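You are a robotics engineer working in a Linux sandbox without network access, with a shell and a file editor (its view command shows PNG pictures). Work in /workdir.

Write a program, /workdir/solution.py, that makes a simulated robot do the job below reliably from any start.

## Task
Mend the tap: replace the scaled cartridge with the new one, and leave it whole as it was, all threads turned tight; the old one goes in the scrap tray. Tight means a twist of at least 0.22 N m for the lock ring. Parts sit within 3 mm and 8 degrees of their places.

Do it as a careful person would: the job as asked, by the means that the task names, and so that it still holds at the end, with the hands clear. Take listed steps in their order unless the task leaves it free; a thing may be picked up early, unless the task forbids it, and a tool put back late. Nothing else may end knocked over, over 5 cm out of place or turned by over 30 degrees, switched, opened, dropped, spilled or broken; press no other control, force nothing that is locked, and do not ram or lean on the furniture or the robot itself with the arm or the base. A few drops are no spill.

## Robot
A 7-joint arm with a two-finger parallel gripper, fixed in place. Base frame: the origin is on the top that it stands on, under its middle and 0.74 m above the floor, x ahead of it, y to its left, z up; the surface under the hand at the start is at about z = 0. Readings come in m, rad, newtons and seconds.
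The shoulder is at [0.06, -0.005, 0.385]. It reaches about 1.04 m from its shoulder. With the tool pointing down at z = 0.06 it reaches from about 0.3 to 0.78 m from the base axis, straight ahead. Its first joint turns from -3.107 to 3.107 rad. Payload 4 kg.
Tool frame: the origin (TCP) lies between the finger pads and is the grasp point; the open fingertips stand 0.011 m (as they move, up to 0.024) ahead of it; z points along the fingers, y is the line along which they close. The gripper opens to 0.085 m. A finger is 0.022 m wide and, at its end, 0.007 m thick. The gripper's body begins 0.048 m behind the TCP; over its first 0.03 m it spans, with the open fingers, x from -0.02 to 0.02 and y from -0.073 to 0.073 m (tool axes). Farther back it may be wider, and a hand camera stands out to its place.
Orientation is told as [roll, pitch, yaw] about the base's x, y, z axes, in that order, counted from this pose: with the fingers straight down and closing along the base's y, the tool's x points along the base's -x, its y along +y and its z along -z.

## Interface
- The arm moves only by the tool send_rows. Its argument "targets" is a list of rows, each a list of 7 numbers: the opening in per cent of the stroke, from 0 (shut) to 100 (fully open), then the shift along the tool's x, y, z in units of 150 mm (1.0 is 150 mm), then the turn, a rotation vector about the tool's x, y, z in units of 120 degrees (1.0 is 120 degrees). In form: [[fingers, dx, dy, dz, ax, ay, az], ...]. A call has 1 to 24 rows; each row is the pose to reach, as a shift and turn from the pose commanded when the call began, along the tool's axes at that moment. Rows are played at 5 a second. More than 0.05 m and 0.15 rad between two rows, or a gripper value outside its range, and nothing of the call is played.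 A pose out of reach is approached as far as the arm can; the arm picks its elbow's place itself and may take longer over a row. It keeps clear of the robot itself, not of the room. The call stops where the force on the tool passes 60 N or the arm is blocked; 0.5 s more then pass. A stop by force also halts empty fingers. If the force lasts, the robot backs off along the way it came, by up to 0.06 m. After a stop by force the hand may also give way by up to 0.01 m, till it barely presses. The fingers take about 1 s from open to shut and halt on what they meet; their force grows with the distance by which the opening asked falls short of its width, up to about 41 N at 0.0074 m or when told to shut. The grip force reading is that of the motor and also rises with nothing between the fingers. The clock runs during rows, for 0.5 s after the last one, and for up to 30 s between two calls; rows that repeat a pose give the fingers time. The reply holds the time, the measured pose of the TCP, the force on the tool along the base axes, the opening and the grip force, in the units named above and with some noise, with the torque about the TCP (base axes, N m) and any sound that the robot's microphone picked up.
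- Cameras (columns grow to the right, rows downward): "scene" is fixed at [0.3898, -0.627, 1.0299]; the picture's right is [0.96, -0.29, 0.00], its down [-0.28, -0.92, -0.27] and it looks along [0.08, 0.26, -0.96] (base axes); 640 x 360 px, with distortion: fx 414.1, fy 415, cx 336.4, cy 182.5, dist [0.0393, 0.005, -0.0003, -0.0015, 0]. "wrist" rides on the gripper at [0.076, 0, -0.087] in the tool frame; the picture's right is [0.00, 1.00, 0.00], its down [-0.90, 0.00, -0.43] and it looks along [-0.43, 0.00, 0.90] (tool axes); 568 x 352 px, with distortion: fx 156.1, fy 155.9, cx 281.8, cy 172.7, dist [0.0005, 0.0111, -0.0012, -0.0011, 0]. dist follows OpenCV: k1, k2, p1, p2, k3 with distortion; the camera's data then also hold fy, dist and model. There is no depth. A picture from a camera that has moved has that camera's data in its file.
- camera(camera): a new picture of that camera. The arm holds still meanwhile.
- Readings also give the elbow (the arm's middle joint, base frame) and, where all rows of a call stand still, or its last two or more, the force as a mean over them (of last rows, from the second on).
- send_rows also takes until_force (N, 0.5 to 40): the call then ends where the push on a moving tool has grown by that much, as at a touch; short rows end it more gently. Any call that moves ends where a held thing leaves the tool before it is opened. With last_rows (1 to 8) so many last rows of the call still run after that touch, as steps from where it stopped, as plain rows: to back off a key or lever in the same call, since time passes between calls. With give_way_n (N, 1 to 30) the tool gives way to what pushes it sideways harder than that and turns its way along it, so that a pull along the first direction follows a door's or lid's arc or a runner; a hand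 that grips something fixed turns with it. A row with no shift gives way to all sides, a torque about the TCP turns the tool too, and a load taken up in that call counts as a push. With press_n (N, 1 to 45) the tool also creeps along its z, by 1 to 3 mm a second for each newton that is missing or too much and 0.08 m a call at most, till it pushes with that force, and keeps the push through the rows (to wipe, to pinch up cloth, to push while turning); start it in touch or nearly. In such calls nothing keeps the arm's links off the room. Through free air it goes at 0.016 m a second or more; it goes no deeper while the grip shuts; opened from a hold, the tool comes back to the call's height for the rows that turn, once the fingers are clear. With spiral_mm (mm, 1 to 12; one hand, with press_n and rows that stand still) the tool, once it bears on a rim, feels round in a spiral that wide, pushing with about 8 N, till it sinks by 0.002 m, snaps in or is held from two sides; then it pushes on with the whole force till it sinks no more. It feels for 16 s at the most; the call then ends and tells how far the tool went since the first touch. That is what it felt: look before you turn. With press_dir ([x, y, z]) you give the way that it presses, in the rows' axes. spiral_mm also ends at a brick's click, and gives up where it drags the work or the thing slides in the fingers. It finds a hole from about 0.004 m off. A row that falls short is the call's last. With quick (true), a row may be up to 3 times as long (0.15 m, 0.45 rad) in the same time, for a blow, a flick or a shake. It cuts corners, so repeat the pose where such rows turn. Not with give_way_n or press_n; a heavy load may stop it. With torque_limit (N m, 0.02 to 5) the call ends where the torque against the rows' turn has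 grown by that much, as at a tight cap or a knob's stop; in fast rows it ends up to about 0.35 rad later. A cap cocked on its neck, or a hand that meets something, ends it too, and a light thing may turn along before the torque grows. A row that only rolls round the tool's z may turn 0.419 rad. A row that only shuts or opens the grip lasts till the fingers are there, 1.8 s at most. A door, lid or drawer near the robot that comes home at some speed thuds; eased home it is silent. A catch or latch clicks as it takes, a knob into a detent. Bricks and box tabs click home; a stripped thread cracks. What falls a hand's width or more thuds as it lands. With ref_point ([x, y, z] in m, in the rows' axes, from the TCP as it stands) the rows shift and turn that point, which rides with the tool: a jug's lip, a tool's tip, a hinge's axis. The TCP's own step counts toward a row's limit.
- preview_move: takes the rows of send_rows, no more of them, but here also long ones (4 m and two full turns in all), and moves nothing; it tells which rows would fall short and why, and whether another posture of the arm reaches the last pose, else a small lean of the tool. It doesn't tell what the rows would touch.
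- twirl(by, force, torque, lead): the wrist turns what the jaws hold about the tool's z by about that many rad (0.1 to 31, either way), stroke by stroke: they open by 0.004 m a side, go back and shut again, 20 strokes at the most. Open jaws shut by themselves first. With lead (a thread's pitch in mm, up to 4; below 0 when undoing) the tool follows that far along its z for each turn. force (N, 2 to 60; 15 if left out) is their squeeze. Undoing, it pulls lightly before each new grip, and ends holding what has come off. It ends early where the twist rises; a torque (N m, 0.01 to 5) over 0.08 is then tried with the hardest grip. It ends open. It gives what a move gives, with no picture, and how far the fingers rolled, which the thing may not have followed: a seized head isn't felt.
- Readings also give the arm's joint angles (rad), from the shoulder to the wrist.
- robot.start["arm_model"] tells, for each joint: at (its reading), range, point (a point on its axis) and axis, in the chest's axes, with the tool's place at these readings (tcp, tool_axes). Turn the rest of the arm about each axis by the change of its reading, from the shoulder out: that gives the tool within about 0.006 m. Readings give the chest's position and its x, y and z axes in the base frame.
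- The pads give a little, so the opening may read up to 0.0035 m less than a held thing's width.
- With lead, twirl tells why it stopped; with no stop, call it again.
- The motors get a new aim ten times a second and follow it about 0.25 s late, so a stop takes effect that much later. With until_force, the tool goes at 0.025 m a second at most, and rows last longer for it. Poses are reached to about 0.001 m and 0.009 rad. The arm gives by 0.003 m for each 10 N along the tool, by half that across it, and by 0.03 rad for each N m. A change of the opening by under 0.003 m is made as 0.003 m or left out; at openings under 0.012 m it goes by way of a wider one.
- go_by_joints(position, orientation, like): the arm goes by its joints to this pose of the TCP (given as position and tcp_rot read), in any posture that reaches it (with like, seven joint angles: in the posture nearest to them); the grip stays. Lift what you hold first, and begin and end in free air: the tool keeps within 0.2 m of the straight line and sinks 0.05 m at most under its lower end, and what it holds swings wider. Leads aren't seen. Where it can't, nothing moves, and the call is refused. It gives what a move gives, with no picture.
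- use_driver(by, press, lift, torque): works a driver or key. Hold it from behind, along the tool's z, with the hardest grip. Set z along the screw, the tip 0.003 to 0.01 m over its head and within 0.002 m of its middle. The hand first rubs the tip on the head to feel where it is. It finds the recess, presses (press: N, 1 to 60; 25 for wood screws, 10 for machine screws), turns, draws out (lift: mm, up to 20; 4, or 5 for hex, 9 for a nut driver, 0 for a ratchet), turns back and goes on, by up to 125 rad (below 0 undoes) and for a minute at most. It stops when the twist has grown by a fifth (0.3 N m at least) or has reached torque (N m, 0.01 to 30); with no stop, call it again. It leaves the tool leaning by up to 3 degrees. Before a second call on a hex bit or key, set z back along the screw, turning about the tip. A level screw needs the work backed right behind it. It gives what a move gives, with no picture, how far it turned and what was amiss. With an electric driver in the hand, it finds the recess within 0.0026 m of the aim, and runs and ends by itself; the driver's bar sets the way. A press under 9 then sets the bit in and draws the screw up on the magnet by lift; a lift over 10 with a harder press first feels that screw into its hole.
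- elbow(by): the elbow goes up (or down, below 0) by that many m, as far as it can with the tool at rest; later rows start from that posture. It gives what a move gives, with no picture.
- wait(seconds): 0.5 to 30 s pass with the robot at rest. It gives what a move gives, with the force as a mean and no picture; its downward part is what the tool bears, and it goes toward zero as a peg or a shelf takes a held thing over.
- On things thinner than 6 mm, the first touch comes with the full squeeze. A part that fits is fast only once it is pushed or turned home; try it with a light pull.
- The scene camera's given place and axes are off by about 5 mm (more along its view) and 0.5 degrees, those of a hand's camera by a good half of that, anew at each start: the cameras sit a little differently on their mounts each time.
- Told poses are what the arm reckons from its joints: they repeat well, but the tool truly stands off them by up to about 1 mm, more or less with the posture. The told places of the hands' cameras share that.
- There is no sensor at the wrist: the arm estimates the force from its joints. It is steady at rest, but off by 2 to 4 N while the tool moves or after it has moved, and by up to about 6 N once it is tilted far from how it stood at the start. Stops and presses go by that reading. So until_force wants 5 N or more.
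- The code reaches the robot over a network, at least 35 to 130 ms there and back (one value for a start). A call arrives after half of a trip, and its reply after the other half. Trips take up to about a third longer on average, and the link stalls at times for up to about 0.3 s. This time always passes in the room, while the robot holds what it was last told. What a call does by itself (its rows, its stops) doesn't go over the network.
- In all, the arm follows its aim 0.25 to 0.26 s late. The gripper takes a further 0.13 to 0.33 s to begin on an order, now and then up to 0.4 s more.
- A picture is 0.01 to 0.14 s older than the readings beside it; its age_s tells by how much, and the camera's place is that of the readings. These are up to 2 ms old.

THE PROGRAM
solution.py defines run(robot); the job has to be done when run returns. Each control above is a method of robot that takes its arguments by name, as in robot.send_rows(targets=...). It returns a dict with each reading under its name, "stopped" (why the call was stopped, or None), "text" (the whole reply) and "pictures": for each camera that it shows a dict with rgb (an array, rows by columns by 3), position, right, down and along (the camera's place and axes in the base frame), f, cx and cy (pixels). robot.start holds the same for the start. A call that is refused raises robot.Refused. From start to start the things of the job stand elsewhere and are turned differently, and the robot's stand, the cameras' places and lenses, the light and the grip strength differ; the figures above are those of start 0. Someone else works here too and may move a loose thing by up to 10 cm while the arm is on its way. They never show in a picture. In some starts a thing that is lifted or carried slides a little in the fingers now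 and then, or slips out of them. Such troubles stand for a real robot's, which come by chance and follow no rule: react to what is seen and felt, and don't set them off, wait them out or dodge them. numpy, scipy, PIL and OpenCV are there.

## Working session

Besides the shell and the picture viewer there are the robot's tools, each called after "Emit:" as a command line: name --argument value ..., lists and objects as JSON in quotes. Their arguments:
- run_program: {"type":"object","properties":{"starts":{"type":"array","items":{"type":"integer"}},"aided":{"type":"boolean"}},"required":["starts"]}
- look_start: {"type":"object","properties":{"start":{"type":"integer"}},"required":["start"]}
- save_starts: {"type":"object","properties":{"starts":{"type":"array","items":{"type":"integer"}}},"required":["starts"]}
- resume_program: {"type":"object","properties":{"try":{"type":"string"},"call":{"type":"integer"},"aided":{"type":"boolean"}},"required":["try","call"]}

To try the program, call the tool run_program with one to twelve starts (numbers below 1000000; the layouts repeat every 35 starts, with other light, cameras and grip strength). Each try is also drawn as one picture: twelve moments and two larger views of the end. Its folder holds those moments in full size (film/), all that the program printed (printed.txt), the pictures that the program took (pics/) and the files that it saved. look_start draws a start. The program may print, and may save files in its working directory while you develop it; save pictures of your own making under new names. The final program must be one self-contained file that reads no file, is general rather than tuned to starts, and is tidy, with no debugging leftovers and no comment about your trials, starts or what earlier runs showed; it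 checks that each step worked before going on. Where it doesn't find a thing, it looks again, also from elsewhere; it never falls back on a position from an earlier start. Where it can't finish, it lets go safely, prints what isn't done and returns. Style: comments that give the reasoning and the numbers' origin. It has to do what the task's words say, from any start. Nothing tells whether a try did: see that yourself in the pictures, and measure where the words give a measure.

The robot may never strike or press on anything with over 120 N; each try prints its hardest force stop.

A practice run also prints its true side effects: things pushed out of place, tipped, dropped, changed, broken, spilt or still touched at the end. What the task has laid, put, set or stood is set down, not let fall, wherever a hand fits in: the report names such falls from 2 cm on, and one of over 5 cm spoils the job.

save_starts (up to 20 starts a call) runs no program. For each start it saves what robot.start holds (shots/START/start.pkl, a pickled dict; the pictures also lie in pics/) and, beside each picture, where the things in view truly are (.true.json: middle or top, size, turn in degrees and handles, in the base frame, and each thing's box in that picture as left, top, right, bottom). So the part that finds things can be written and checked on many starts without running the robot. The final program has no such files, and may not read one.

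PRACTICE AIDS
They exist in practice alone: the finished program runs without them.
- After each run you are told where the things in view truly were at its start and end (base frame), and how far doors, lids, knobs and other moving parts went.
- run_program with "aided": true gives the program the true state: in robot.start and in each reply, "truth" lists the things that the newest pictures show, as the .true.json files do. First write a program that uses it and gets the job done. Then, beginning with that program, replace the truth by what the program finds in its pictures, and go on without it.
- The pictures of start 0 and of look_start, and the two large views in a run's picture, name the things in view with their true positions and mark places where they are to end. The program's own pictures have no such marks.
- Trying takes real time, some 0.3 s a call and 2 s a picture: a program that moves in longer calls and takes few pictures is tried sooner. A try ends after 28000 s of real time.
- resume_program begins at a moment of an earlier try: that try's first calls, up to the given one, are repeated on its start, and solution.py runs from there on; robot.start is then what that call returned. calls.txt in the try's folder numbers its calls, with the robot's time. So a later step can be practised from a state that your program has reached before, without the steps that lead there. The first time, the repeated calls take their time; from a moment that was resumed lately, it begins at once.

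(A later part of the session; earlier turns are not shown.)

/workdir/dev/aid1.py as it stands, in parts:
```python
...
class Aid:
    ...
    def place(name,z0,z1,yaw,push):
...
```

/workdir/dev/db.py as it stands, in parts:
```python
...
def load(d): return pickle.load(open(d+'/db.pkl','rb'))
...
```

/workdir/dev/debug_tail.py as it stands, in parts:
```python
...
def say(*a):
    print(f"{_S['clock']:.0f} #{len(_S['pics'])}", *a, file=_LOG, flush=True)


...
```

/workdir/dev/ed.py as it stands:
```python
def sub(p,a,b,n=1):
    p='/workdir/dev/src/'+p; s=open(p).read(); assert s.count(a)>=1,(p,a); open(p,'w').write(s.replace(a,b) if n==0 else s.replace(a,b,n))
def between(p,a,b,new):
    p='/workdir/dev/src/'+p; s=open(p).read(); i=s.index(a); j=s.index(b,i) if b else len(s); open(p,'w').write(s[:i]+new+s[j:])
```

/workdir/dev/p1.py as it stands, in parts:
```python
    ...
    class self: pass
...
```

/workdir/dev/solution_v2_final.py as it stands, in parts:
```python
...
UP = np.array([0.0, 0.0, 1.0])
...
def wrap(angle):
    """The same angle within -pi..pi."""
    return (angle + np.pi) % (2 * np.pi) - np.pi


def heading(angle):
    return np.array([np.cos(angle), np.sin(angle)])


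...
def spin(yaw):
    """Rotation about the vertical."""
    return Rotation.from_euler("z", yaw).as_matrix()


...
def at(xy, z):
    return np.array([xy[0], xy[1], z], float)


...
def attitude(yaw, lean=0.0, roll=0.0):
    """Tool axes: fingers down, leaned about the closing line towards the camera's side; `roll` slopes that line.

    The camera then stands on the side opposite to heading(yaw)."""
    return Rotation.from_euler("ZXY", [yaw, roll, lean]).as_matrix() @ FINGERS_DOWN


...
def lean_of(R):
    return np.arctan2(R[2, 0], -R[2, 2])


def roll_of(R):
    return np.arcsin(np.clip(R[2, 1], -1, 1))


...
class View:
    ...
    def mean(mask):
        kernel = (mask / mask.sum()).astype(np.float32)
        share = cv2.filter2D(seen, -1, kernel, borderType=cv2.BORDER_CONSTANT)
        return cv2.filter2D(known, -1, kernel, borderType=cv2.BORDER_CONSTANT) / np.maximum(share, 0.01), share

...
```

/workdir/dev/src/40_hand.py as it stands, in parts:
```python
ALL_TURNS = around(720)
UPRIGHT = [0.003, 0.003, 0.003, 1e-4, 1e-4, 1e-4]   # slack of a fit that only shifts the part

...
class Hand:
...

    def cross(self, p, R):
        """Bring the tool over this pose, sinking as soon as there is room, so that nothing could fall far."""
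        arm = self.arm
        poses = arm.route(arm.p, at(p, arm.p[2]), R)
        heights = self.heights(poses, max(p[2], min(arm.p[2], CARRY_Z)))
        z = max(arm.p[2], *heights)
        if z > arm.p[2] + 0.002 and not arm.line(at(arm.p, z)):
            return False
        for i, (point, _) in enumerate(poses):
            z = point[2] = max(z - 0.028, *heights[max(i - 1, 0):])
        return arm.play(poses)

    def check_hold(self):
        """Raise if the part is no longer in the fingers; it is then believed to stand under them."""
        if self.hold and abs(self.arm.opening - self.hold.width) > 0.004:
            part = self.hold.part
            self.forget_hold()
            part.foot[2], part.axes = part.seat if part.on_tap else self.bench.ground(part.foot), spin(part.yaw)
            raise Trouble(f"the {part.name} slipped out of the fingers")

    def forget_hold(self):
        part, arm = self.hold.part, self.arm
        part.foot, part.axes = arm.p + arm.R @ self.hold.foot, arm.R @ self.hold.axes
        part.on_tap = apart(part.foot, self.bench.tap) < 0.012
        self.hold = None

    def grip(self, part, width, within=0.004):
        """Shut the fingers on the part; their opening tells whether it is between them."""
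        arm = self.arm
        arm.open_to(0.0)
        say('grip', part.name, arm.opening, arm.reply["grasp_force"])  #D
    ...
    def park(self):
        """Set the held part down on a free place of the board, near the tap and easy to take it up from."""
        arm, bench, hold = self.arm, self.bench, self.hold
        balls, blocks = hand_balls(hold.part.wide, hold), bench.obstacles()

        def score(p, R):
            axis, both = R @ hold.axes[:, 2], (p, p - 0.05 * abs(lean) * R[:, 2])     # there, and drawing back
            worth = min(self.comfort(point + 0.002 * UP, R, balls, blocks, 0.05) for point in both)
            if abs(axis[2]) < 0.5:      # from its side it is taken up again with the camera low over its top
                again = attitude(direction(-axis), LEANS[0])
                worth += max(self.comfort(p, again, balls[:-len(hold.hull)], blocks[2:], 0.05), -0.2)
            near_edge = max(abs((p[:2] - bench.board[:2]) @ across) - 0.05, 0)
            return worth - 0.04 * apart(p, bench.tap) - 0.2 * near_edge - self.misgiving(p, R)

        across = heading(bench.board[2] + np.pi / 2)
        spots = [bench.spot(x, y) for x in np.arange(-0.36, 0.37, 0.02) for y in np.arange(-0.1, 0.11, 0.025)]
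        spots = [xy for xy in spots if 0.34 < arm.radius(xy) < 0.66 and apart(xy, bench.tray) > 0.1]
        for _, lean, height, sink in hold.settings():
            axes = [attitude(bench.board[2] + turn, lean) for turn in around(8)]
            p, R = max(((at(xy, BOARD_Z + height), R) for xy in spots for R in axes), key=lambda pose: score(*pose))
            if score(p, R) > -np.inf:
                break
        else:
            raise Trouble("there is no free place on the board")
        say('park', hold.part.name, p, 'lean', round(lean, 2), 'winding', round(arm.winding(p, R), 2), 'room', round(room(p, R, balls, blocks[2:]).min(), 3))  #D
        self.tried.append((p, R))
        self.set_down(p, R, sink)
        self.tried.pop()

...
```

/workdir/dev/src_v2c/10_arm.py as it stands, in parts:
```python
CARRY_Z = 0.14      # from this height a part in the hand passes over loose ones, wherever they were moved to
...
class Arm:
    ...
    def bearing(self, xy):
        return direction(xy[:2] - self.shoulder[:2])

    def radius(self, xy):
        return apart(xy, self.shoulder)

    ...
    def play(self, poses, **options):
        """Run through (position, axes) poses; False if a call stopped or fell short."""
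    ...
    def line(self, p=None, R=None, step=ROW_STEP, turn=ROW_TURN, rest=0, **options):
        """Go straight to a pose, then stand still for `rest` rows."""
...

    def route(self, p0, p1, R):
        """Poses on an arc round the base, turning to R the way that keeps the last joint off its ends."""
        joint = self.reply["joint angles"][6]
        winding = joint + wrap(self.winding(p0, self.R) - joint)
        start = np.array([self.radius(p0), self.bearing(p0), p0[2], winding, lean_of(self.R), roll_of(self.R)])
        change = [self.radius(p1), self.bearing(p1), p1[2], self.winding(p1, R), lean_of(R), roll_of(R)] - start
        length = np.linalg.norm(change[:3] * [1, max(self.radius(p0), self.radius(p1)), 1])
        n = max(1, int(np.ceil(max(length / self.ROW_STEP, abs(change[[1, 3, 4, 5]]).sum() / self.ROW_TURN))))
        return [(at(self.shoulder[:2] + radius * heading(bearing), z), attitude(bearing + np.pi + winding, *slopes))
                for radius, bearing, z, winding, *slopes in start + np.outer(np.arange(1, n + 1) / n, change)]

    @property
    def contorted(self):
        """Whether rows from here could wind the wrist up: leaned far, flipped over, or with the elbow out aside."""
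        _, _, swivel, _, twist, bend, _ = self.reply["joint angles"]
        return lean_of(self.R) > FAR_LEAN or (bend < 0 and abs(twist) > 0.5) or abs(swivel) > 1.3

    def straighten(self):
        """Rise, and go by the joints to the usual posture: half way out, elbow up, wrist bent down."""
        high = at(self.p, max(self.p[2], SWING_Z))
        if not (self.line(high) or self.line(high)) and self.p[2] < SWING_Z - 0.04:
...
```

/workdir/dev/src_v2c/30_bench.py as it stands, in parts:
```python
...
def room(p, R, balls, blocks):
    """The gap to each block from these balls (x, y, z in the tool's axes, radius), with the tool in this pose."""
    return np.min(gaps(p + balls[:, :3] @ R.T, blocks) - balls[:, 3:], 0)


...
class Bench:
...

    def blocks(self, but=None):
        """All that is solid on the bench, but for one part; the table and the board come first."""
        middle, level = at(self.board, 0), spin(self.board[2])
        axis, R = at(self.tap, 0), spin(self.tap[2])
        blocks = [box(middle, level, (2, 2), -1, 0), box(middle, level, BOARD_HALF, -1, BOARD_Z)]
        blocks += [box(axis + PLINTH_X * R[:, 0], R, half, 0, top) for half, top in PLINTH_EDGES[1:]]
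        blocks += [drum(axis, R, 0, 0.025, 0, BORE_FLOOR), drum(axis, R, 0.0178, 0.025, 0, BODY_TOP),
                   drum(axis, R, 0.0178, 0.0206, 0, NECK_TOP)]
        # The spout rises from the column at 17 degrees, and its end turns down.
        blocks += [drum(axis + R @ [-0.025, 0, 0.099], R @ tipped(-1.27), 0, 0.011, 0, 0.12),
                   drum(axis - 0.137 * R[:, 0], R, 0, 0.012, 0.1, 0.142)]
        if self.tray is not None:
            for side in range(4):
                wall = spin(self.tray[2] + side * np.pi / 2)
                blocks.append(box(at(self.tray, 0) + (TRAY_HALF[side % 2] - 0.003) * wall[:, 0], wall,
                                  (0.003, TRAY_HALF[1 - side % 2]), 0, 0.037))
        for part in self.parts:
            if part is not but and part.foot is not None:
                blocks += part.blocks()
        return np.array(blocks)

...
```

```bash
cd /workdir && cp -r dev/src dev/src_v2d && cat dev/ed.py && python3 - <<'EOF'
exec(open('dev/ed.py').read())
between('10_arm.py','    def route(self, p0, p1, R):','    @property\n    def contorted','''    def route(self, p0, p1, R, step=ROW_STEP, bow=0.0):
        """Poses on an arc round the base, turning to R the way that keeps the last joint off its ends.

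        The way bulges to the left by `bow` times its length."""
        joint = self.reply["joint angles"][6]
        winding = joint + wrap(self.winding(p0, self.R) - joint)
        start = np.array([self.radius(p0), self.bearing(p0), p0[2], winding, lean_of(self.R), roll_of(self.R)])
        change = [self.radius(p1), self.bearing(p1), p1[2], self.winding(p1, R), lean_of(R), roll_of(R)] - start
        length = np.linalg.norm(change[:3] * [1, max(self.radius(p0), self.radius(p1)), 1])
        n = max(1, int(np.ceil(max(length / step, abs(change[[1, 3, 4, 5]]).sum() / self.ROW_TURN))))
        poses = []
        for share in np.arange(1, n + 1) / n:
            radius, bearing, z, winding, *slopes = start + share * change
            bulge = bow * np.sin(np.pi * share) * np.cross(UP, p1 - p0)
            poses.append((at(self.shoulder[:2] + radius * heading(bearing), z) + bulge,
                          attitude(bearing + np.pi + winding, *slopes)))
        return poses

''')
between('40_hand.py','    def cross(self, p, R):','    def check_hold(self):','''    def cross(self, p, R):
        """Bring the tool over this pose, sinking as soon as there is room.

        A part that fell from high up, or onto the sloping spout, could bounce off the bench. So it is
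        carried at half speed, round what stands in the way, and raised only as it comes to the tap."""
        def risk(poses):
            aside = max(self.bench.off_middle(point) for point, _ in poses)
            ease = min(arm.ease(at(point, least), axes) for point, axes in poses)
            return np.mean(self.heights(poses, least)) + 0.1 * max(aside - 0.07, 0) - ease

        arm, there = self.arm, at(p, self.arm.p[2])
        poses, least, climb = arm.route(arm.p, there, R), max(p[2], min(arm.p[2], CARRY_Z)), 0.0
        if self.hold:
            least, climb = min(least, CARRY_Z), ROW_RISE
            bows = (0.0, -0.1, 0.1, -0.2, 0.2, -0.3, 0.3)
            poses = min((arm.route(arm.p, there, R, arm.ROW_STEP / 2, bow) for bow in bows), key=risk)
        heights = self.heights(poses, least)
        heights[-1] = max(heights[-1], p[2])
        heights = ndimage.maximum_filter1d(heights, 3)      # the arm cuts corners between rows
        for i in reversed(range(1, len(poses))):
            heights[i - 1] = max(heights[i - 1], heights[i] - climb)
        z = max(arm.p[2], heights[0])
        if z > arm.p[2] + 0.002 and not arm.line(at(arm.p, z)):
            return False
        for (point, _), height in zip(poses, heights):
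            z = point[2] = max(z - ROW_RISE, height)
        if self.hold and len(poses) > 4: say('carry', self.hold.part.name, [np.round(np.r_[(q[:2] - self.bench.tap[:2]) @ spin(self.bench.tap[2])[:2, :2], q[2]] * 100).astype(int).tolist() for q, _ in poses[::2]])  #D
        return arm.play(poses)

''')
sub('40_hand.py','''UPRIGHT = [''','''ROW_RISE = 0.028    # with a level step of 0.04, a row may go up or down by this much
UPRIGHT = [''')
sub('40_hand.py','''            near_edge = max(abs((p[:2] - bench.board[:2]) @ across) - 0.05, 0)
''','''            near_edge = max(bench.off_middle(p) - 0.05, 0)
''')
sub('40_hand.py','''        across = heading(bench.board[2] + np.pi / 2)
''','')
sub('30_bench.py','''    def blocks(self, but=None):
        """All''','''    def off_middle(self, place):
        """How far it is from the board's long middle line."""
        return abs((place[:2] - self.board[:2]) @ heading(self.board[2] + np.pi / 2))

    def blocks(self, but=None):
        """All''')
EOF
sed -n 1,8p dev/src/40_hand.py; python3 dev/build.py "DROPS=5" "EARLY=0.0" "RATE={'lev':0.6,'shr':0.4,'loc':0.15,'sca':0.2,'new':0.3}" "SALT=5"
```

```text
def sub(p,a,b,n=1):
    p='/workdir/dev/src/'+p; s=open(p).read(); assert s.count(a)>=1,(p,a); open(p,'w').write(s.replace(a,b) if n==0 else s.replace(a,b,n))
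def between(p,a,b,new):
    p='/workdir/dev/src/'+p; s=open(p).read(); i=s.index(a); j=s.index(b,i) if b else len(s); open(p,'w').write(s[:i]+new+s[j:])


ALL_TURNS = around(720)
ROW_RISE = 0.028    # with a level step of 0.04, a row may go up or down by this much
UPRIGHT = [0.003, 0.003, 0.003, 1e-4, 1e-4, 1e-4]   # slack of a fit that only shifts the part


def pick(options, score, what):
2132 lines
```

Emit:
run_program --starts '[350,351,352,353,354,355,356,357,358,359]' --aided true

```text
start 350: the program ran to its end; ended at 2578 s after 1171 calls; force stops 0; side effects: none; picture: runs/045_start350/film.png
truly, at the start (base frame, m): mixer tap middle [0.324, -0.374, 0.083], turned 15.0 degrees; cartridge middle [0.612, -0.478, 0.043], turned 104.0 degrees; dome shroud middle [0.353, -0.366, 0.158], turned 15.0 degrees; tap lever middle [0.322, -0.374, 0.188], turned 15.0 degrees; scrap tray top [0.652, -0.35, 0.013], turned 172.0 degrees
truly, at the end (base frame, m): mixer tap middle [0.324, -0.374, 0.083], turned 15.0 degrees; cartridge middle [0.612, -0.478, 0.043], turned 104.0 degrees; dome shroud middle [0.353, -0.366, 0.158], turned 15.0 degrees; tap lever middle [0.192, -0.185, 0.015], turned 24.0 degrees; scaled cartridge middle [0.354, -0.368, 0.157], turned 15.0 degrees; scrap tray top [0.652, -0.35, 0.013], turned 172.0 degrees; mixer tap kit board middle [0.417, -0.372, 0.005], turned 2.0 degrees
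take the lever off: the lever slipped out of the fingers
take the lever off: the lever is nowhere to be seen
take the lever off: the lever is nowhere to be seen
take the lever off: the lever is nowhere to be seen
take the lever off: the lever is nowhere to be seen
take the lever off: the lever is nowhere to be seen
take the lever off: the lever is nowhere to be seen
take the lever off: the lever is nowhere to be seen
take the lever off: the lever is nowhere to be seen
take the lever off: the lever is nowhere to be seen
take the lever off: the lever is nowhere to be seen
take the lever off: the lever is nowhere to be seen
take the lever off: the lever is nowhere to be seen
Not done: take the lever off; take the shroud off; take the lock ring off; put the scaled cartridge in the tray; put the new cartridge in; screw the lock ring tight; snap the shroud on; snap the lever on.

start 351: the program ran to its end; ended at 2513 s after 1543 calls; force stops 0; side effects: none; picture: runs/045_start351/film.png
truly, at the start (base frame, m): mixer tap middle [0.048, -0.509, 0.083], turned -57.0 degrees; cartridge middle [0.116, -0.725, 0.043], turned 143.0 degrees; dome shroud middle [0.064, -0.534, 0.158], turned -57.0 degrees; tap lever middle [0.047, -0.507, 0.188], turned -57.0 degrees; scrap tray top [0.204, -0.664, 0.013], turned -40.0 degrees
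truly, at the end (base frame, m): mixer tap middle [0.048, -0.509, 0.083], turned -57.0 degrees; cartridge middle [0.116, -0.725, 0.043], turned 143.0 degrees; lock ring middle [0.064, -0.534, 0.155], turned -57.0 degrees; dome shroud middle [-0.336, -0.18, 0.028], turned -136.0 degrees; tap lever middle [-0.118, -0.494, 0.024], turned -76.0 degrees; scaled cartridge middle [0.063, -0.535, 0.157], turned -57.0 degrees; scrap tray top [0.204, -0.664, 0.013], turned -40.0 degrees; mixer tap kit board middle [0.035, -0.492, 0.005], turned -46.0 degrees; mixer tap leaflet middle [0.341, -0.307, 0.133], turned -59.0 degrees
take the lever off: the lever slipped out of the fingers
take the shroud off: the shroud slipped out of the fingers
take the shroud off: the shroud slipped out of the fingers
take the shroud off: the shroud is nowhere to be seen
take the shroud off: the shroud is nowhere to be seen
take the shroud off: the shroud is nowhere to be seen
take the shroud off: the shroud is nowhere to be seen
take the shroud off: the shroud is nowhere to be seen
take the shroud off: the shroud is nowhere to be seen
take the shroud off: the shroud is nowhere to be seen
take the shroud off: the shroud is nowhere to be seen
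take the shroud off: the shroud is nowhere to be seen
take the shroud off: the shroud is nowhere to be seen
take the shroud off: the shroud is nowhere to be seen
Not done: take the shroud off; take the lock ring off; put the scaled cartridge in the tray; put the new cartridge in; screw the lock ring tight; snap the shroud on; snap the lever on.

start 352: the program ran to its end; ended at 1626 s after 1013 calls; force stops 0; side effects: none; picture: runs/045_start352/film.png
truly, at the start (base frame, m): mixer tap middle [0.098, -0.534, 0.083], turned -42.0 degrees; cartridge middle [0.058, -0.691, 0.043], turned -172.0 degrees; dome shroud middle [0.12, -0.554, 0.158], turned -42.0 degrees; tap lever middle [0.097, -0.532, 0.188], turned -42.0 degrees; scrap tray top [0.225, -0.801, 0.013], turned 13.0 degrees; mixer tap leaflet middle [0.361, -0.324, 0.133], turned -36.0 degrees
truly, at the end (base frame, m): mixer tap middle [0.098, -0.534, 0.083], turned -42.0 degrees; dome shroud middle [0.12, -0.554, 0.158], turned 140.0 degrees; tap lever middle [0.097, -0.533, 0.188], turned -42.0 degrees; scaled cartridge middle [0.219, -0.8, 0.047], turned -46.0 degrees; scrap tray top [0.225, -0.801, 0.013], turned 13.0 degrees; mixer tap kit board middle [0.101, -0.565, 0.005], turned -46.0 degrees; mixer tap leaflet middle [0.361, -0.324, 0.133], turned -36.0 degrees; scrap tray middle [0.225, -0.801, 0.023], turned 13.0 degrees
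put the new cartridge in: the new cartridge slipped out of the fingers
snap the shroud on: the shroud slipped out of the fingers
snap the shroud on: the shroud slipped out of the fingers
snap the lever on: the lever slipped out of the fingers
snap the lever on: the lever slipped out of the fingers
snap the lever on: the lever slipped out of the fingers
The tap is mended, and the scaled cartridge stands in the tray.

start 353: the program ran to its end; ended at 1572 s after 881 calls; force stops 0; side effects: mixer dome on the floor; picture: runs/045_start353/film.png
truly, at the start (base frame, m): mixer tap middle [-0.009, -0.493, 0.083], turned -53.0 degrees; cartridge middle [0.146, -0.63, 0.043], turned 35.0 degrees; dome shroud middle [0.009, -0.518, 0.158], turned -53.0 degrees; tap lever middle [-0.01, -0.492, 0.188], turned -53.0 degrees; scrap tray top [0.242, -0.736, 0.013], turned -44.0 degrees; mixer tap leaflet middle [0.177, -0.3, 0.133], turned -42.0 degrees; mixer tap kit board middle [-0.001, -0.527, 0.005], turned -44.0 degrees
truly, at the end (base frame, m): mixer tap middle [-0.009, -0.493, 0.083], turned -53.0 degrees; cartridge middle [0.146, -0.63, 0.043], turned 35.0 degrees; lock ring middle [0.009, -0.518, 0.155], turned -53.0 degrees; tap lever middle [-0.162, -0.29, 0.024], turned -134.0 degrees; scaled cartridge middle [0.008, -0.518, 0.157], turned -53.0 degrees; scrap tray top [0.242, -0.736, 0.013], turned -44.0 degrees; mixer tap leaflet middle [0.177, -0.3, 0.133], turned -42.0 degrees; mixer tap kit board middle [-0.001, -0.527, 0.005], turned -44.0 degrees
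take the shroud off: the shroud slipped out of the fingers
take the shroud off: the shroud is nowhere to be seen
take the shroud off: the shroud is nowhere to be seen
take the shroud off: the shroud is nowhere to be seen
take the shroud off: the shroud is nowhere to be seen
take the shroud off: the shroud is nowhere to be seen
take the shroud off: the shroud is nowhere to be seen
take the shroud off: the shroud is nowhere to be seen
take the shroud off: the shroud is nowhere to be seen
take the shroud off: the shroud is nowhere to be seen
take the shroud off: the shroud is nowhere to be seen
take the shroud off: the shroud is nowhere to be seen
take the shroud off: the shroud is nowhere to be seen
Not done: take the shroud off; take the lock ring off; put the scaled cartridge in the tray; put the new cartridge in; screw the lock ring tight; snap the shroud on; snap the lever on.

start 354: the program ran to its end; ended at 1489 s after 952 calls; force stops 0; side effects: none; picture: runs/045_start354/film.png
truly, at the start (base frame, m): mixer tap middle [0.073, -0.457, 0.083], turned -35.0 degrees; cartridge middle [0.126, -0.713, 0.043], turned -2.0 degrees; dome shroud middle [0.098, -0.474, 0.158], turned -35.0 degrees; tap lever middle [0.071, -0.456, 0.188], turned -35.0 degrees; scrap tray top [0.337, -0.707, 0.013], turned -46.0 degrees; mixer tap leaflet middle [0.342, -0.306, 0.133], turned -45.0 degrees; mixer tap kit board middle [0.099, -0.492, 0.005], turned -46.0 degrees
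truly, at the end (base frame, m): mixer tap middle [0.061, -0.455, 0.083], turned -40.0 degrees; dome shroud middle [0.084, -0.475, 0.158], turned 100.0 degrees; tap lever middle [0.06, -0.454, 0.188], turned -40.0 degrees; scaled cartridge middle [0.34, -0.709, 0.047], turned -20.0 degrees; scrap tray top [0.337, -0.707, 0.013], turned -46.0 degrees; mixer tap kit board middle [0.099, -0.492, 0.005], turned -46.0 degrees; mixer tap leaflet middle [0.342, -0.306, 0.133], turned -45.0 degrees
take the shroud off: the shroud slipped out of the fingers
put the scaled cartridge in the tray: the scaled cartridge slipped out of the fingers
snap the shroud on: the shroud slipped out of the fingers
snap the shroud on: the shroud slipped out of the fingers
snap the shroud on: the tap has been moved
snap the shroud on: the shroud slipped out of the fingers
The tap is mended, and the scaled cartridge stands in the tray.

start 355: the program ran to its end; ended at 561 s after 257 calls; force stops 0; side effects: none; picture: runs/045_start355/film.png
truly, at the start (base frame, m): mixer tap middle [0.085, -0.479, 0.083], turned -53.0 degrees; cartridge middle [0.123, -0.683, 0.043], turned -79.0 degrees; dome shroud middle [0.103, -0.504, 0.158], turned -53.0 degrees; tap lever middle [0.084, -0.478, 0.188], turned -53.0 degrees; scrap tray top [0.315, -0.618, 0.013], turned 21.0 degrees
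truly, at the end (base frame, m): mixer tap middle [0.085, -0.479, 0.083], turned -53.0 degrees; cartridge middle [0.123, -0.683, 0.043], turned -79.0 degrees; dome shroud middle [0.103, -0.504, 0.158], turned -53.0 degrees; tap lever middle [-0.207, -0.374, 0.024], turned 93.0 degrees; scaled cartridge middle [0.102, -0.504, 0.157], turned -53.0 degrees; scrap tray top [0.315, -0.618, 0.013], turned 21.0 degrees
take the lever off: the lever slipped out of the fingers
take the lever off: the arm was stopped on its way
take the lever off: the arm was stopped on its way
take the lever off: the arm was stopped on its way
take the lever off: the arm was stopped on its way
take the lever off: the arm was stopped on its way
take the lever off: it found no way there; nothing moved
take the lever off: the arm was stopped on its way
take the lever off: the arm was stopped on its way
take the lever off: the arm was stopped on its way
take the lever off: the arm was stopped on its way
take the lever off: the arm was stopped on its way
take the lever off: the arm was stopped on its way
Not done: take the lever off; take the shroud off; take the lock ring off; put the scaled cartridge in the tray; put the new cartridge in; screw the lock ring tight; snap the shroud on; snap the lever on.
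stand down what is held: the arm was stopped on its way
stand down what is held: the lever slipped out of the fingers

start 356: the program ran to its end; ended at 1483 s after 884 calls; force stops 0; side effects: none; picture: runs/045_start356/film.png
truly, at the start (base frame, m): mixer tap middle [0.054, -0.48, 0.083], turned -48.0 degrees; cartridge middle [0.105, -0.676, 0.043], turned 116.0 degrees; dome shroud middle [0.074, -0.502, 0.158], turned -48.0 degrees; tap lever middle [0.053, -0.478, 0.188], turned -48.0 degrees; scrap tray top [0.296, -0.701, 0.013], turned -43.0 degrees; mixer tap leaflet middle [0.336, -0.325, 0.133], turned -34.0 degrees
truly, at the end (base frame, m): mixer tap middle [0.054, -0.48, 0.083], turned -48.0 degrees; cartridge middle [0.073, -0.503, 0.157], turned -48.0 degrees; lock ring middle [0.074, -0.502, 0.155], turned 58.0 degrees; dome shroud middle [-0.237, -0.251, 0.037], turned -178.0 degrees; tap lever middle [-0.141, -0.423, 0.024], turned -72.0 degrees; scaled cartridge middle [0.291, -0.699, 0.047], turned -45.0 degrees; scrap tray top [0.296, -0.701, 0.013], turned -43.0 degrees
take the lever off: the lever slipped out of the fingers
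take the shroud off: the shroud slipped out of the fingers
put the new cartridge in: the new cartridge slipped out of the fingers
snap the shroud on: the shroud slipped out of the fingers
snap the shroud on: the shroud slipped out of the fingers
snap the shroud on: it found no way there; nothing moved
snap the shroud on: it found no way there; nothing moved
snap the shroud on: it found no way there; nothing moved
snap the shroud on: it found no way there; nothing moved
snap the shroud on: it found no way there; nothing moved
snap the shroud on: it found no way there; nothing moved
snap the shroud on: it found no way there; nothing moved
snap the shroud on: it found no way there; nothing moved
snap the shroud on: it found no way there; nothing moved
snap the shroud on: it found no way there; nothing moved
snap the shroud on: it found no way there; nothing moved
Not done: snap the shroud on; snap the lever on.
stand down what is held: it found no way there; nothing moved
stand down what is held: it found no way there; nothing moved
stand down what is held: it found no way there; nothing moved
stand down what is held: it found no way there; nothing moved

start 357: the program ran to its end; ended at 2248 s after 1008 calls; force stops 0; side effects: none; picture: runs/045_start357/film.png
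truly, at the start (base frame, m): mixer tap middle [0.521, -0.047, 0.083], turned 37.0 degrees; cartridge middle [0.678, 0.034, 0.043], turned -150.0 degrees; dome shroud middle [0.545, -0.029, 0.158], turned 37.0 degrees; tap lever middle [0.519, -0.048, 0.188], turned 37.0 degrees; scrap tray top [0.765, 0.257, 0.013], turned 45.0 degrees
truly, at the end (base frame, m): mixer tap middle [0.521, -0.047, 0.083], turned 37.0 degrees; cartridge middle [0.678, 0.034, 0.043], turned -150.0 degrees; dome shroud middle [0.545, -0.029, 0.158], turned 37.0 degrees; tap lever middle [0.445, 0.206, 0.015], turned -91.0 degrees; scaled cartridge middle [0.546, -0.03, 0.157], turned 37.0 degrees; scrap tray top [0.765, 0.257, 0.013], turned 45.0 degrees; mixer tap kit board middle [0.552, 0.017, 0.005], turned 45.0 degrees
take the lever off: the lever slipped out of the fingers
take the lever off: the fingers met something on their way down
take the lever off: the lever is nowhere to be seen
take the lever off: the lever is nowhere to be seen
take the lever off: the lever is nowhere to be seen
take the lever off: the fingers met something on their way down
take the lever off: the lever is nowhere to be seen
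take the lever off: the lever is nowhere to be seen
take the lever off: the lever is nowhere to be seen
take the lever off: the fingers met something on their way down
take the lever off: the lever slipped out of the fingers
take the lever off: the lever is nowhere to be seen
take the lever off: the lever is nowhere to be seen
Not done: take the lever off; take the shroud off; take the lock ring off; put the scaled cartridge in the tray; put the new cartridge in; screw the lock ring tight; snap the shroud on; snap the lever on.

start 358: the program ran to its end; ended at 3421 s after 1759 calls; force stops 0; side effects: mixer lever on the floor; picture: runs/045_start358/film.png
truly, at the start (base frame, m): mixer tap middle [0.063, -0.475, 0.083], turned -37.0 degrees; cartridge middle [0.196, -0.618, 0.043], turned -25.0 degrees; dome shroud middle [0.087, -0.493, 0.158], turned -37.0 degrees; tap lever middle [0.061, -0.474, 0.188], turned -37.0 degrees; scrap tray top [0.13, -0.742, 0.013], turned 30.0 degrees; mixer tap leaflet middle [0.289, -0.266, 0.133], turned -33.0 degrees
truly, at the end (base frame, m): mixer tap middle [0.063, -0.475, 0.083], turned -37.0 degrees; cartridge middle [0.086, -0.494, 0.157], turned -37.0 degrees; dome shroud middle [0.087, -0.493, 0.158], turned -83.0 degrees; tap lever middle [-0.363, -0.698, -0.725], turned -103.0 degrees; scaled cartridge middle [0.125, -0.742, 0.047], turned -34.0 degrees; mixer tap kit board middle [0.045, -0.486, 0.005], turned -45.0 degrees
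screw the lock ring tight: the lock ring slipped out of the fingers
snap the shroud on: the shroud slipped out of the fingers
snap the lever on: the lever slipped out of the fingers
snap the lever on: the lever slipped out of the fingers
snap the lever on: the lever slipped out of the fingers
snap the lever on: the lever slipped out of the fingers
snap the lever on: the lever is nowhere to be seen
snap the lever on: the lever is nowhere to be seen
snap the lever on: the lever is nowhere to be seen
snap the lever on: the lever is nowhere to be seen
snap the lever on: the lever is nowhere to be seen
snap the lever on: the lever is nowhere to be seen
snap the lever on: the lever is nowhere to be seen
snap the lever on: the lever is nowhere to be seen
snap the lever on: the lever is nowhere to be seen
Not done: snap the lever on.

start 359: the program ran to its end; ended at 1438 s after 857 calls; force stops 0; side effects: none; picture: runs/045_start359/film.png
truly, at the start (base frame, m): mixer tap middle [0.665, -0.154, 0.083], turned 134.0 degrees; cartridge middle [0.512, -0.012, 0.043], turned 143.0 degrees; dome shroud middle [0.644, -0.132, 0.158], turned 134.0 degrees; tap lever middle [0.666, -0.156, 0.188], turned 134.0 degrees; scrap tray top [0.383, 0.134, 0.013], turned 132.0 degrees; scrap tray middle [0.383, 0.134, 0.023], turned 132.0 degrees
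truly, at the end (base frame, m): mixer tap middle [0.665, -0.154, 0.083], turned 134.0 degrees; dome shroud middle [0.644, -0.133, 0.158], turned 135.0 degrees; tap lever middle [0.667, -0.156, 0.188], turned 135.0 degrees; scaled cartridge middle [0.378, 0.142, 0.047], turned 165.0 degrees; scrap tray top [0.383, 0.134, 0.013], turned 132.0 degrees; mixer tap kit board middle [0.613, -0.089, 0.005], turned 132.0 degrees; mixer tap leaflet middle [0.375, -0.29, 0.133], turned 142.0 degrees
take the lever off: the lever slipped out of the fingers
put the new cartridge in: the new cartridge slipped out of the fingers
screw the lock ring tight: the lock ring slipped out of the fingers
The tap is mended, and the scaled cartridge stands in the tray.
```

```bash
cd /workdir && for n in 350 351 353 357 358; do echo "== $n"; grep -h -E "carry|INJECT" runs/045_start$n/log.txt | cut -c1-260 | tail -4; python3 - <<EOF
import pickle,numpy as np
d=pickle.load(open('runs/045_start$n/db2.pkl','rb'));t=d['tap'];b=d['board']
print('tap',t.round(3),'board',b.round(3))
EOF
done; cat dev/sum3.py
```

```text
== 350
112 #19 carry lever [[-2, 1, 24], [-5, 4, 24], [-8, 6, 18], [-11, 8, 14], [-15, 9, 14], [-18, 9, 14], [-22, 8, 14], [-25, 6, 14]]
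112 #19 INJECT lever 0.231 [0.2046, -0.3159, 0.1398] 0.0
tap [ 0.353 -0.366  0.253] board [ 0.418 -0.372  0.026]
== 351
232 #35 carry shroud [[-1, -2, 24], [-4, -7, 22], [-8, -10, 16], [-11, -12, 14], [-14, -13, 14], [-18, -12, 14], [-22, -10, 14], [-25, -6, 14]]
232 #35 INJECT shroud 0.128 [-0.0189, -0.5335, 0.2201] 0.0
368 #57 carry shroud [[-8, -15, 11], [-11, -13, 11], [-14, -11, 11], [-16, -10, 11], [-19, -9, 11], [-22, -9, 11], [-25, -9, 11], [-28, -10, 11]]
474 #71 carry shroud [[-21, -3, 10], [-24, -5, 10], [-27, -7, 10], [-30, -9, 10], [-33, -11, 10], [-37, -12, 10], [-40, -13, 10], [-44, -14, 10], [-48, -14, 10]]
tap [ 0.064 -0.534 -1.001] board [-0.037 -0.417  2.337]
== 353
110 #19 carry lever [[-2, -2, 24], [-5, -7, 22], [-8, -10, 16], [-12, -12, 14], [-15, -12, 14], [-19, -11, 14], [-23, -9, 14], [-26, -5, 14]]
146 #22 carry shroud [[-1, -2, 24], [-4, -5, 24], [-7, -8, 18], [-10, -10, 14], [-14, -12, 14], [-17, -13, 14], [-21, -14, 14], [-25, -14, 14], [-29, -14, 14], [-33, -13, 14]]
146 #22 INJECT shroud 0.267 [-0.1544, -0.4878, 0.1407] 0.0
tap [ 0.009 -0.517 -0.935] board [-2.000e-03 -5.260e-01  2.363e+00]
== 357
tap [ 0.546 -0.029  0.641] board [0.554 0.018 0.785]
== 358
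1576 #161 carry lever [[-23, 0, 11], [-26, 1, 11], [-29, 1, 11], [-33, 1, 11], [-35, -1, 11], [-38, -4, 11], [-41, -7, 11]]
1641 #165 carry lever [[-41, -4, 11], [-39, -1, 11], [-36, 2, 11], [-32, 2, 11]]
1707 #169 carry lever [[-31, 2, 11], [-33, 1, 11], [-35, 1, 11], [-38, 0, 11]]
1790 #176 carry lever [[-34, -1, 14], [-31, -6, 14], [-29, -9, 14], [-26, -12, 14], [-22, -14, 14], [-19, -14, 14], [-16, -14, 14], [-12, -12, 14], [-9, -10, 16], [-5, -6, 22], [-2, -2, 24]]
tap [ 0.086 -0.494 -0.652] board [ 0.046 -0.487  2.353]
"""recovery-centred log summary"""
import sys,re,os
for d in sys.argv[1:]:
    print('==',d.split('start')[1]); on=False; last=None; tr={}; prev=''
    for l in open(d+'/log.txt'):
        w=l.split()
        if len(w)<3 or not w[1].startswith('#'):
            if not re.match('position|tcp_rot|contact|moment|opening|grasp_f|elbow|out of',l): print(l.rstrip()[:200])
            continue
        t=' '.join(w[2:])
        if t.startswith(('INJECT','PRINT')) and 'mended' not in t: on=True
        if t.startswith('STEP'): on=False
        if t.startswith('truth'): tr[t.split('[')[0]]=t; continue
        if on or t.startswith(('wrist flip','END','!short')):
            if t.startswith(('grip','!heard: pop','!stopped stopped in row')) and 'held thing' in t+' held thing'*(t.startswith(('grip','!heard'))): continue
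            if t==last: continue
            if t.startswith('truth'): tr[t.split('[')[0]]=t; continue
            if t.startswith(('likely','wrist flip','swing','leaned')) and 'V' not in os.environ: continue
            if t.startswith('away') and 'True' in t or 'slipped out' in t and prev.startswith('INJECT'): continue
            if t.startswith('stand') and 'True' in t and abs(float(w[-1]))<3: continue
            prev=t
            if t.startswith('inspect'):
                nm={'lever':'tap lever','shroud':'dome shroud','lock':'lock ring','scaled':'scaled cartridge','new':'cartridge'}[w[3]]
                T=tr.get('truth '+nm+' '); n=[float(x) for x in re.findall(r'-?\d+\.?\d*',t)]
                t=f'insp {w[3]} s{n[4]} t{n[-1]:.0f}'
                if T:
                    m=[float(x) for x in re.findall(r'-?\d+\.?\d*',T)]
                    t+=f' | true {m[:3]} t{m[4]:.0f} e{1000*sum((a-b)**2 for a,b in zip(m[:3],n[5:8]))**.5:.0f}'
            t=t.replace('width ','w').replace('winding ','wi').replace('lean ','l').replace('roll ','r')
            last=t
            t=re.sub(r'(\d\.\d{3})\d+',r'\1',t).replace('slipped out of the fingers','slipped').replace('cartridge','cart').replace('[ ','[').replace(' ]',']')
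            if t.startswith('PRINT'): t='<'+t.split(': ',1)[-1]+'>'
            if t.startswith('inspect'): t=re.sub(r'\[.*?\] 0\.0\d+ ','',t,count=1)
            print(w[0],w[1],t[:int(os.environ.get('W',130))])
```

```bash
cd /workdir && grep -v "truth" runs/045_start355/log.txt | cut -c1-200 | sed -n 8,60p; echo; grep -v truth runs/045_start356/log.txt | grep -B14 -m1 "found no way" | cut -c1-220
```

```text
69 #17 inspect new cartridge [ 0.1288 -0.6826  0.031 ] 0.024 score 0.8 middle [ 0.1246 -0.6824  0.0426] tilt 0
69 #17 STEP take the lever off
69 #17 examine lever
87 #19 plinth [-0.1345  0.1362  0.2755]
87 #19 measure 0.37 0.52 0.8 [-0.1129  0.3197] 0.1725
96 #19 grip lever 0.0464 42.2
98 #19   !heard: pop
99 #19 off lever ['pop']
99 #19 park lever [-0.1083 -0.3311  0.0347] lean 0.0 winding -0.31 room 0.053
100 #19 carry lever [[-1, -3, 24], [-4, -7, 22], [-7, -11, 16], [-10, -13, 14], [-13, -14, 14], [-17, -13, 14], [-21, -11, 14], [-24, -8, 14]]
100 #19 INJECT lever 0.203 [-0.044, -0.5106, 0.1407] 0.0
105 #19 PRINT take the lever off: the lever slipped out of the fingers
119 #23 inspect lever [ 0.1028 -0.5029  0.1855] 0.056100000000000004 score 0.39 middle [ 0.0965 -0.4854  0.1895] tilt 93
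162 #29 likely [(0.83, [-0.084, -0.488, 0.023]), (0.59, [0.015, -0.44, 0.068]), (0.52, [0.052, -0.533, 0.068]), (0.38, [0.055, -0.479, 0.068])]
179 #33 inspect lever [-0.0838 -0.488   0.031 ] 0.056100000000000004 score 0.73 middle [-0.0879 -0.4894  0.0257] tilt 164
179 #33 pick_up lever width 0.047 lean -0.2 roll -0.19 winding 1.95 room 0.0116 0.008
212 #33 grip lever 0.0432 41.5
216 #33    away [0. 0. 1.] True [ 0.12  1.15  0.03 -0.  ]
216 #33 park lever [-0.1366 -0.3028  0.0379] lean 1.15 winding -0.99 room 0.032
216 #33 carry lever [[-10, -16, 11], [-11, -14, 11], [-12, -13, 11], [-14, -12, 11], [-15, -11, 11], [-16, -10, 11], [-18, -9, 11], [-19, -9, 11], [-21, -8, 11], [-22, -8, 11], [-24, -7, 11], [-26, -7
226 #33   !stopped stopped in row 1: the arm was blocked (forearm on something outside); the commanded pose is now the measured one
226 #33 leaned [-0.5  1.6  1.   2.2 -0.5  0.3 -1.7] [0.4152, -0.2232, 0.352]
226 #33 go failed [-0.1366 -0.3028  0.0559] [-0.1312 -0.3077  0.0745] [-0.541, 1.635, 0.953, 2.173, -0.48, 0.262, -1.681]
226 #33 PRINT take the lever off: the arm was stopped on its way
226 #33 park lever [-0.1366 -0.3028  0.0379] lean 1.15 winding -0.99 room 0.032
238 #33 swing [-0.4  1.1  1.6  2.3 -0.1  0.5 -1.4] [-2.1  0.5  0.1  1.5 -0.   1.2  0. ]
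238 #33 carry lever [[-25, -16, 30], [-24, -13, 25], [-25, -10, 19], [-28, -8, 14]]
243 #33   !stopped stopped in row 1: the arm was blocked (forearm on something outside); the commanded pose is now the measured one
243 #33 leaned [-0.5  1.6  1.   2.2 -0.6  0.3 -1.5] [0.4201, -0.2148, 0.3491]
243 #33 go failed [-0.1366 -0.3028  0.0559] [-0.1283 -0.3082  0.0806] [-0.52, 1.642, 0.995, 2.18, -0.611, 0.297, -1.543]
243 #33 PRINT take the lever off: the arm was stopped on its way
243 #33 park lever [-0.1366 -0.3028  0.0379] lean 1.15 winding -0.99 room 0.032
252 #33 swing [-0.4  1.2  1.6  2.3 -0.2  0.5 -1.2] [-2.1  0.5  0.1  1.5 -0.   1.2  0. ]
252 #33 carry lever [[-25, -16, 30], [-24, -13, 25], [-25, -10, 19], [-28, -8, 14]]
258 #33   !stopped stopped in row 1: the arm was blocked (forearm on something outside); the commanded pose is now the measured one
258 #33 leaned [-0.5  1.6  1.   2.2 -0.6  0.3 -1.5] [0.4201, -0.2148, 0.3502]
258 #33 go failed [-0.1366 -0.3028  0.0559] [-0.1298 -0.3061  0.0812] [-0.52, 1.642, 0.993, 2.192, -0.639, 0.279, -1.506]
258 #33 PRINT take the lever off: the arm was stopped on its way
258 #33 park lever [-0.1719 -0.3383  0.0379] lean 1.15 winding -1.75 room 0.005
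267 #33 swing [-0.4  1.2  1.6  2.3 -0.2  0.5 -1.2] [-2.1  0.5  0.1  1.5 -0.   1.2  0. ]
267 #33 carry lever [[-25, -17, 30], [-25, -16, 25], [-25, -15, 19], [-26, -14, 14], [-27, -13, 14], [-28, -13, 14], [-29, -12, 14]]
274 #33 leaned [-1.2  1.6  0.9  1.4 -0.1  1.2 -2.1] [0.2241, -0.388, 0.3782]
278 #33 stand lever True -0.5
291 #33 swing [-1.1  1.1  1.1  1.4  0.1  1.5 -1.9] [-2.1  0.5  0.1  1.5 -0.   1.2  0. ]
302 #37 inspect lever [ 0.1028 -0.5029  0.1855] 0.056100000000000004 score 0.4 middle [ 0.0833 -0.4771  0.1809] tilt 6
348 #43 likely [(0.9, [-0.192, -0.336, 0.023]), (0.39, [0.142, -0.256, 0.014])]
367 #47 inspect lever [-0.1917 -0.3355  0.031 ] 0.056100000000000004 score 0.64 middle [-0.2151 -0.3499  0.0228] tilt 89
367 #47 pick_up lever width 0.047 lean -0.25 roll 0.0 winding -1.69 room 0.0092 0.008
398 #47 grip lever 0.0461 41.6
401 #47    away [0. 0. 1.] True [0.25 1.2  0.02 0.01]
401 #47 park lever [-0.1542 -0.3206  0.0268] lean 1.2 winding -0.98 room 0.014
401 #47 carry lever [[-31, -13, 11], [-31, -12, 11], [-31, -11, 11], [-30, -10, 11]]
407 #47   !stopped stopped in row 10: the arm was blocked (forearm on something outside); the commanded pose is now the measured one

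1331 #135 pick_up shroud width 0.056 lean -0.39 roll 0.0 winding -0.87 room 0.0092 0.008
1352 #135 grip shroud 0.0557 39.9
1356 #135    away [0.2955 0.     0.9553] True [ 0.13  1.15  0.03 -0.  ]
1356 #135 park shroud [-0.2328 -0.2705  0.0414] lean 1.15 winding -2.28 room 0.034
1356 #135 carry shroud [[-21, -6, 10], [-23, -8, 10], [-25, -9, 10], [-27, -10, 10], [-29, -11, 10], [-31, -11, 10], [-33, -10, 10], [-35, -9, 10], [-38, -8, 10]]
1364 #135 leaned [-1.8  1.6  0.7  1.  -0.1  1.7 -2.4] [-0.0219, -0.4131, 0.381]
1367 #135 stand shroud True 1.1
1381 #135 swing [-1.7  1.2  0.9  1.   0.1  2.  -2.2] [-2.3  0.5  0.   1.5 -0.   1.2  0. ]
1400 #139 inspect shroud [-0.233  -0.2484  0.0225] 0.024 score 0.62 middle [-0.2347 -0.2495  0.036 ] tilt 89
1400 #139 pick_up shroud width 0.056 lean 0.64 roll 0.0 winding 0.92 room 0.1194 0.008
1412 #139   wrist flip True [-3.058, 0.792, -0.031, 2.33, 1.531, -0.609, -0.033]
1429 #139 grip shroud 0.055 40.4
1432 #139    away [0. 0. 1.] True [ 0.24 -0.52  0.03  0.01]
1432 #139 park shroud [-0.1841 -0.2476  0.042 ] lean -0.52 winding 0.03 room 0.059
1435 #139 PRINT snap the shroud on: it found no way there; nothing moved
```

```bash
cd /workdir && for n in 350 351 357; do W=120 python3 dev/sum3.py runs/045_start$n | grep -v carry | awk '/nowhere/{c++} c<1||/met/{print}' | head -34; done
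```

```text
== 350
112 #19 INJECT lever 0.231 [0.204, -0.315, 0.139] 0.0
132 #23 insp lever s0.38 t92 | true [0.192, -0.185, 0.015] t0 e287
192 #33 insp lever s0.34 t98 | true [0.192, -0.185, 0.015] t0 e55
224 #37 insp lever s0.31 t64 | true [0.192, -0.185, 0.015] t0 e216
263 #41 insp lever s0.32 t92 | true [0.192, -0.185, 0.015] t0 e211
298 #45 insp lever s0.28 t88 | true [0.192, -0.185, 0.015] t0 e255
342 #49 insp lever s0.33 t88 | true [0.192, -0.185, 0.015] t0 e199
375 #53 insp lever s0.27 t77 | true [0.192, -0.185, 0.015] t0 e327
== 351
106 #19 INJECT lever 0.285 [-0.128, -0.494, 0.140] 0.0
126 #23 insp lever s0.41 t92 | true [-0.118, -0.494, 0.024] t0 e243
192 #33 insp lever s0.74 t1 | true [-0.118, -0.494, 0.024] t0 e1
232 #35 INJECT shroud 0.128 [-0.018, -0.533, 0.220] 0.0
249 #39 insp shroud s0.39 t174 | true [-0.109, -0.534, 0.037] t34 e202
303 #49 insp shroud s0.44 t76 | true [-0.109, -0.534, 0.037] t34 e58
325 #53 insp shroud s0.44 t105 | true [-0.109, -0.534, 0.037] t34 e55
346 #57 insp shroud s0.74 t32 | true [-0.109, -0.534, 0.037] t34 e1
346 #57 pick_up shroud w0.056 l-0.16 r0.38 wi-0.27 room 0.015 0.008
368 #57 park shroud [-0.170 -0.350 0.038] l0.27 wi0.56 room 0.07
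371 #57 <the shroud slipped>
385 #61 insp shroud s0.39 t177 | true [-0.039, -0.389, 0.022] t180 e215
440 #71 insp shroud s0.71 t178 | true [-0.039, -0.389, 0.022] t180 e1
440 #71 pick_up shroud w0.056 l-0.39 r0.0 wi-2.1 room 0.014 0.008
473 #71 park shroud [-0.323 -0.192 0.042] l1.15 wi-1.27 room 0.059
487 #71 stand shroud True -8.9
514 #75 insp shroud s0.31 t120 | true [-0.336, -0.18, 0.028] t90 e33
536 #79 insp shroud s0.4 t177 | true [-0.336, -0.18, 0.028] t90 e546
594 #89 insp shroud s0.35 t82 | true [-0.336, -0.18, 0.028] t90 e27
614 #93 insp shroud s0.43 t95 | true [-0.336, -0.18, 0.028] t90 e355
636 #97 insp shroud s0.42 t93 | true [-0.336, -0.18, 0.028] t90 e358
656 #101 insp shroud s0.43 t99 | true [-0.336, -0.18, 0.028] t90 e360
682 #105 insp shroud s0.35 t75 | true [-0.336, -0.18, 0.028] t90 e219
706 #109 insp shroud s0.41 t102 | true [-0.336, -0.18, 0.028] t90 e439
== 357
115 #19 <the lever slipped>
118 #19 !heard: thud
130 #23 insp lever s0.4 t86 | true [0.481, 0.203, 0.022] t76 e301
193 #33 insp lever s0.47 t75 | true [0.481, 0.203, 0.022] t76 e50
231 #37 insp lever s0.36 t60 | true [0.481, 0.203, 0.022] t76 e250
282 #41 insp lever s0.3 t90 | true [0.481, 0.203, 0.022] t76 e572
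282 #41 pick_up lever w0.047 l-0.4 r0.0 wi-0.16 room 0.022 0.008
317 #41 <the fingers met something on their way down>
333 #45 insp lever s0.39 t89 | true [0.481, 0.203, 0.022] t76 e298
398 #55 insp lever s0.4 t114 | true [0.481, 0.203, 0.022] t76 e41
435 #59 insp lever s0.35 t59 | true [0.481, 0.203, 0.022] t76 e290
478 #63 insp lever s0.32 t76 | true [0.481, 0.203, 0.022] t76 e274
1007 #125 <the fingers met something on their way down>
1696 #213 <the fingers met something on their way down>
```

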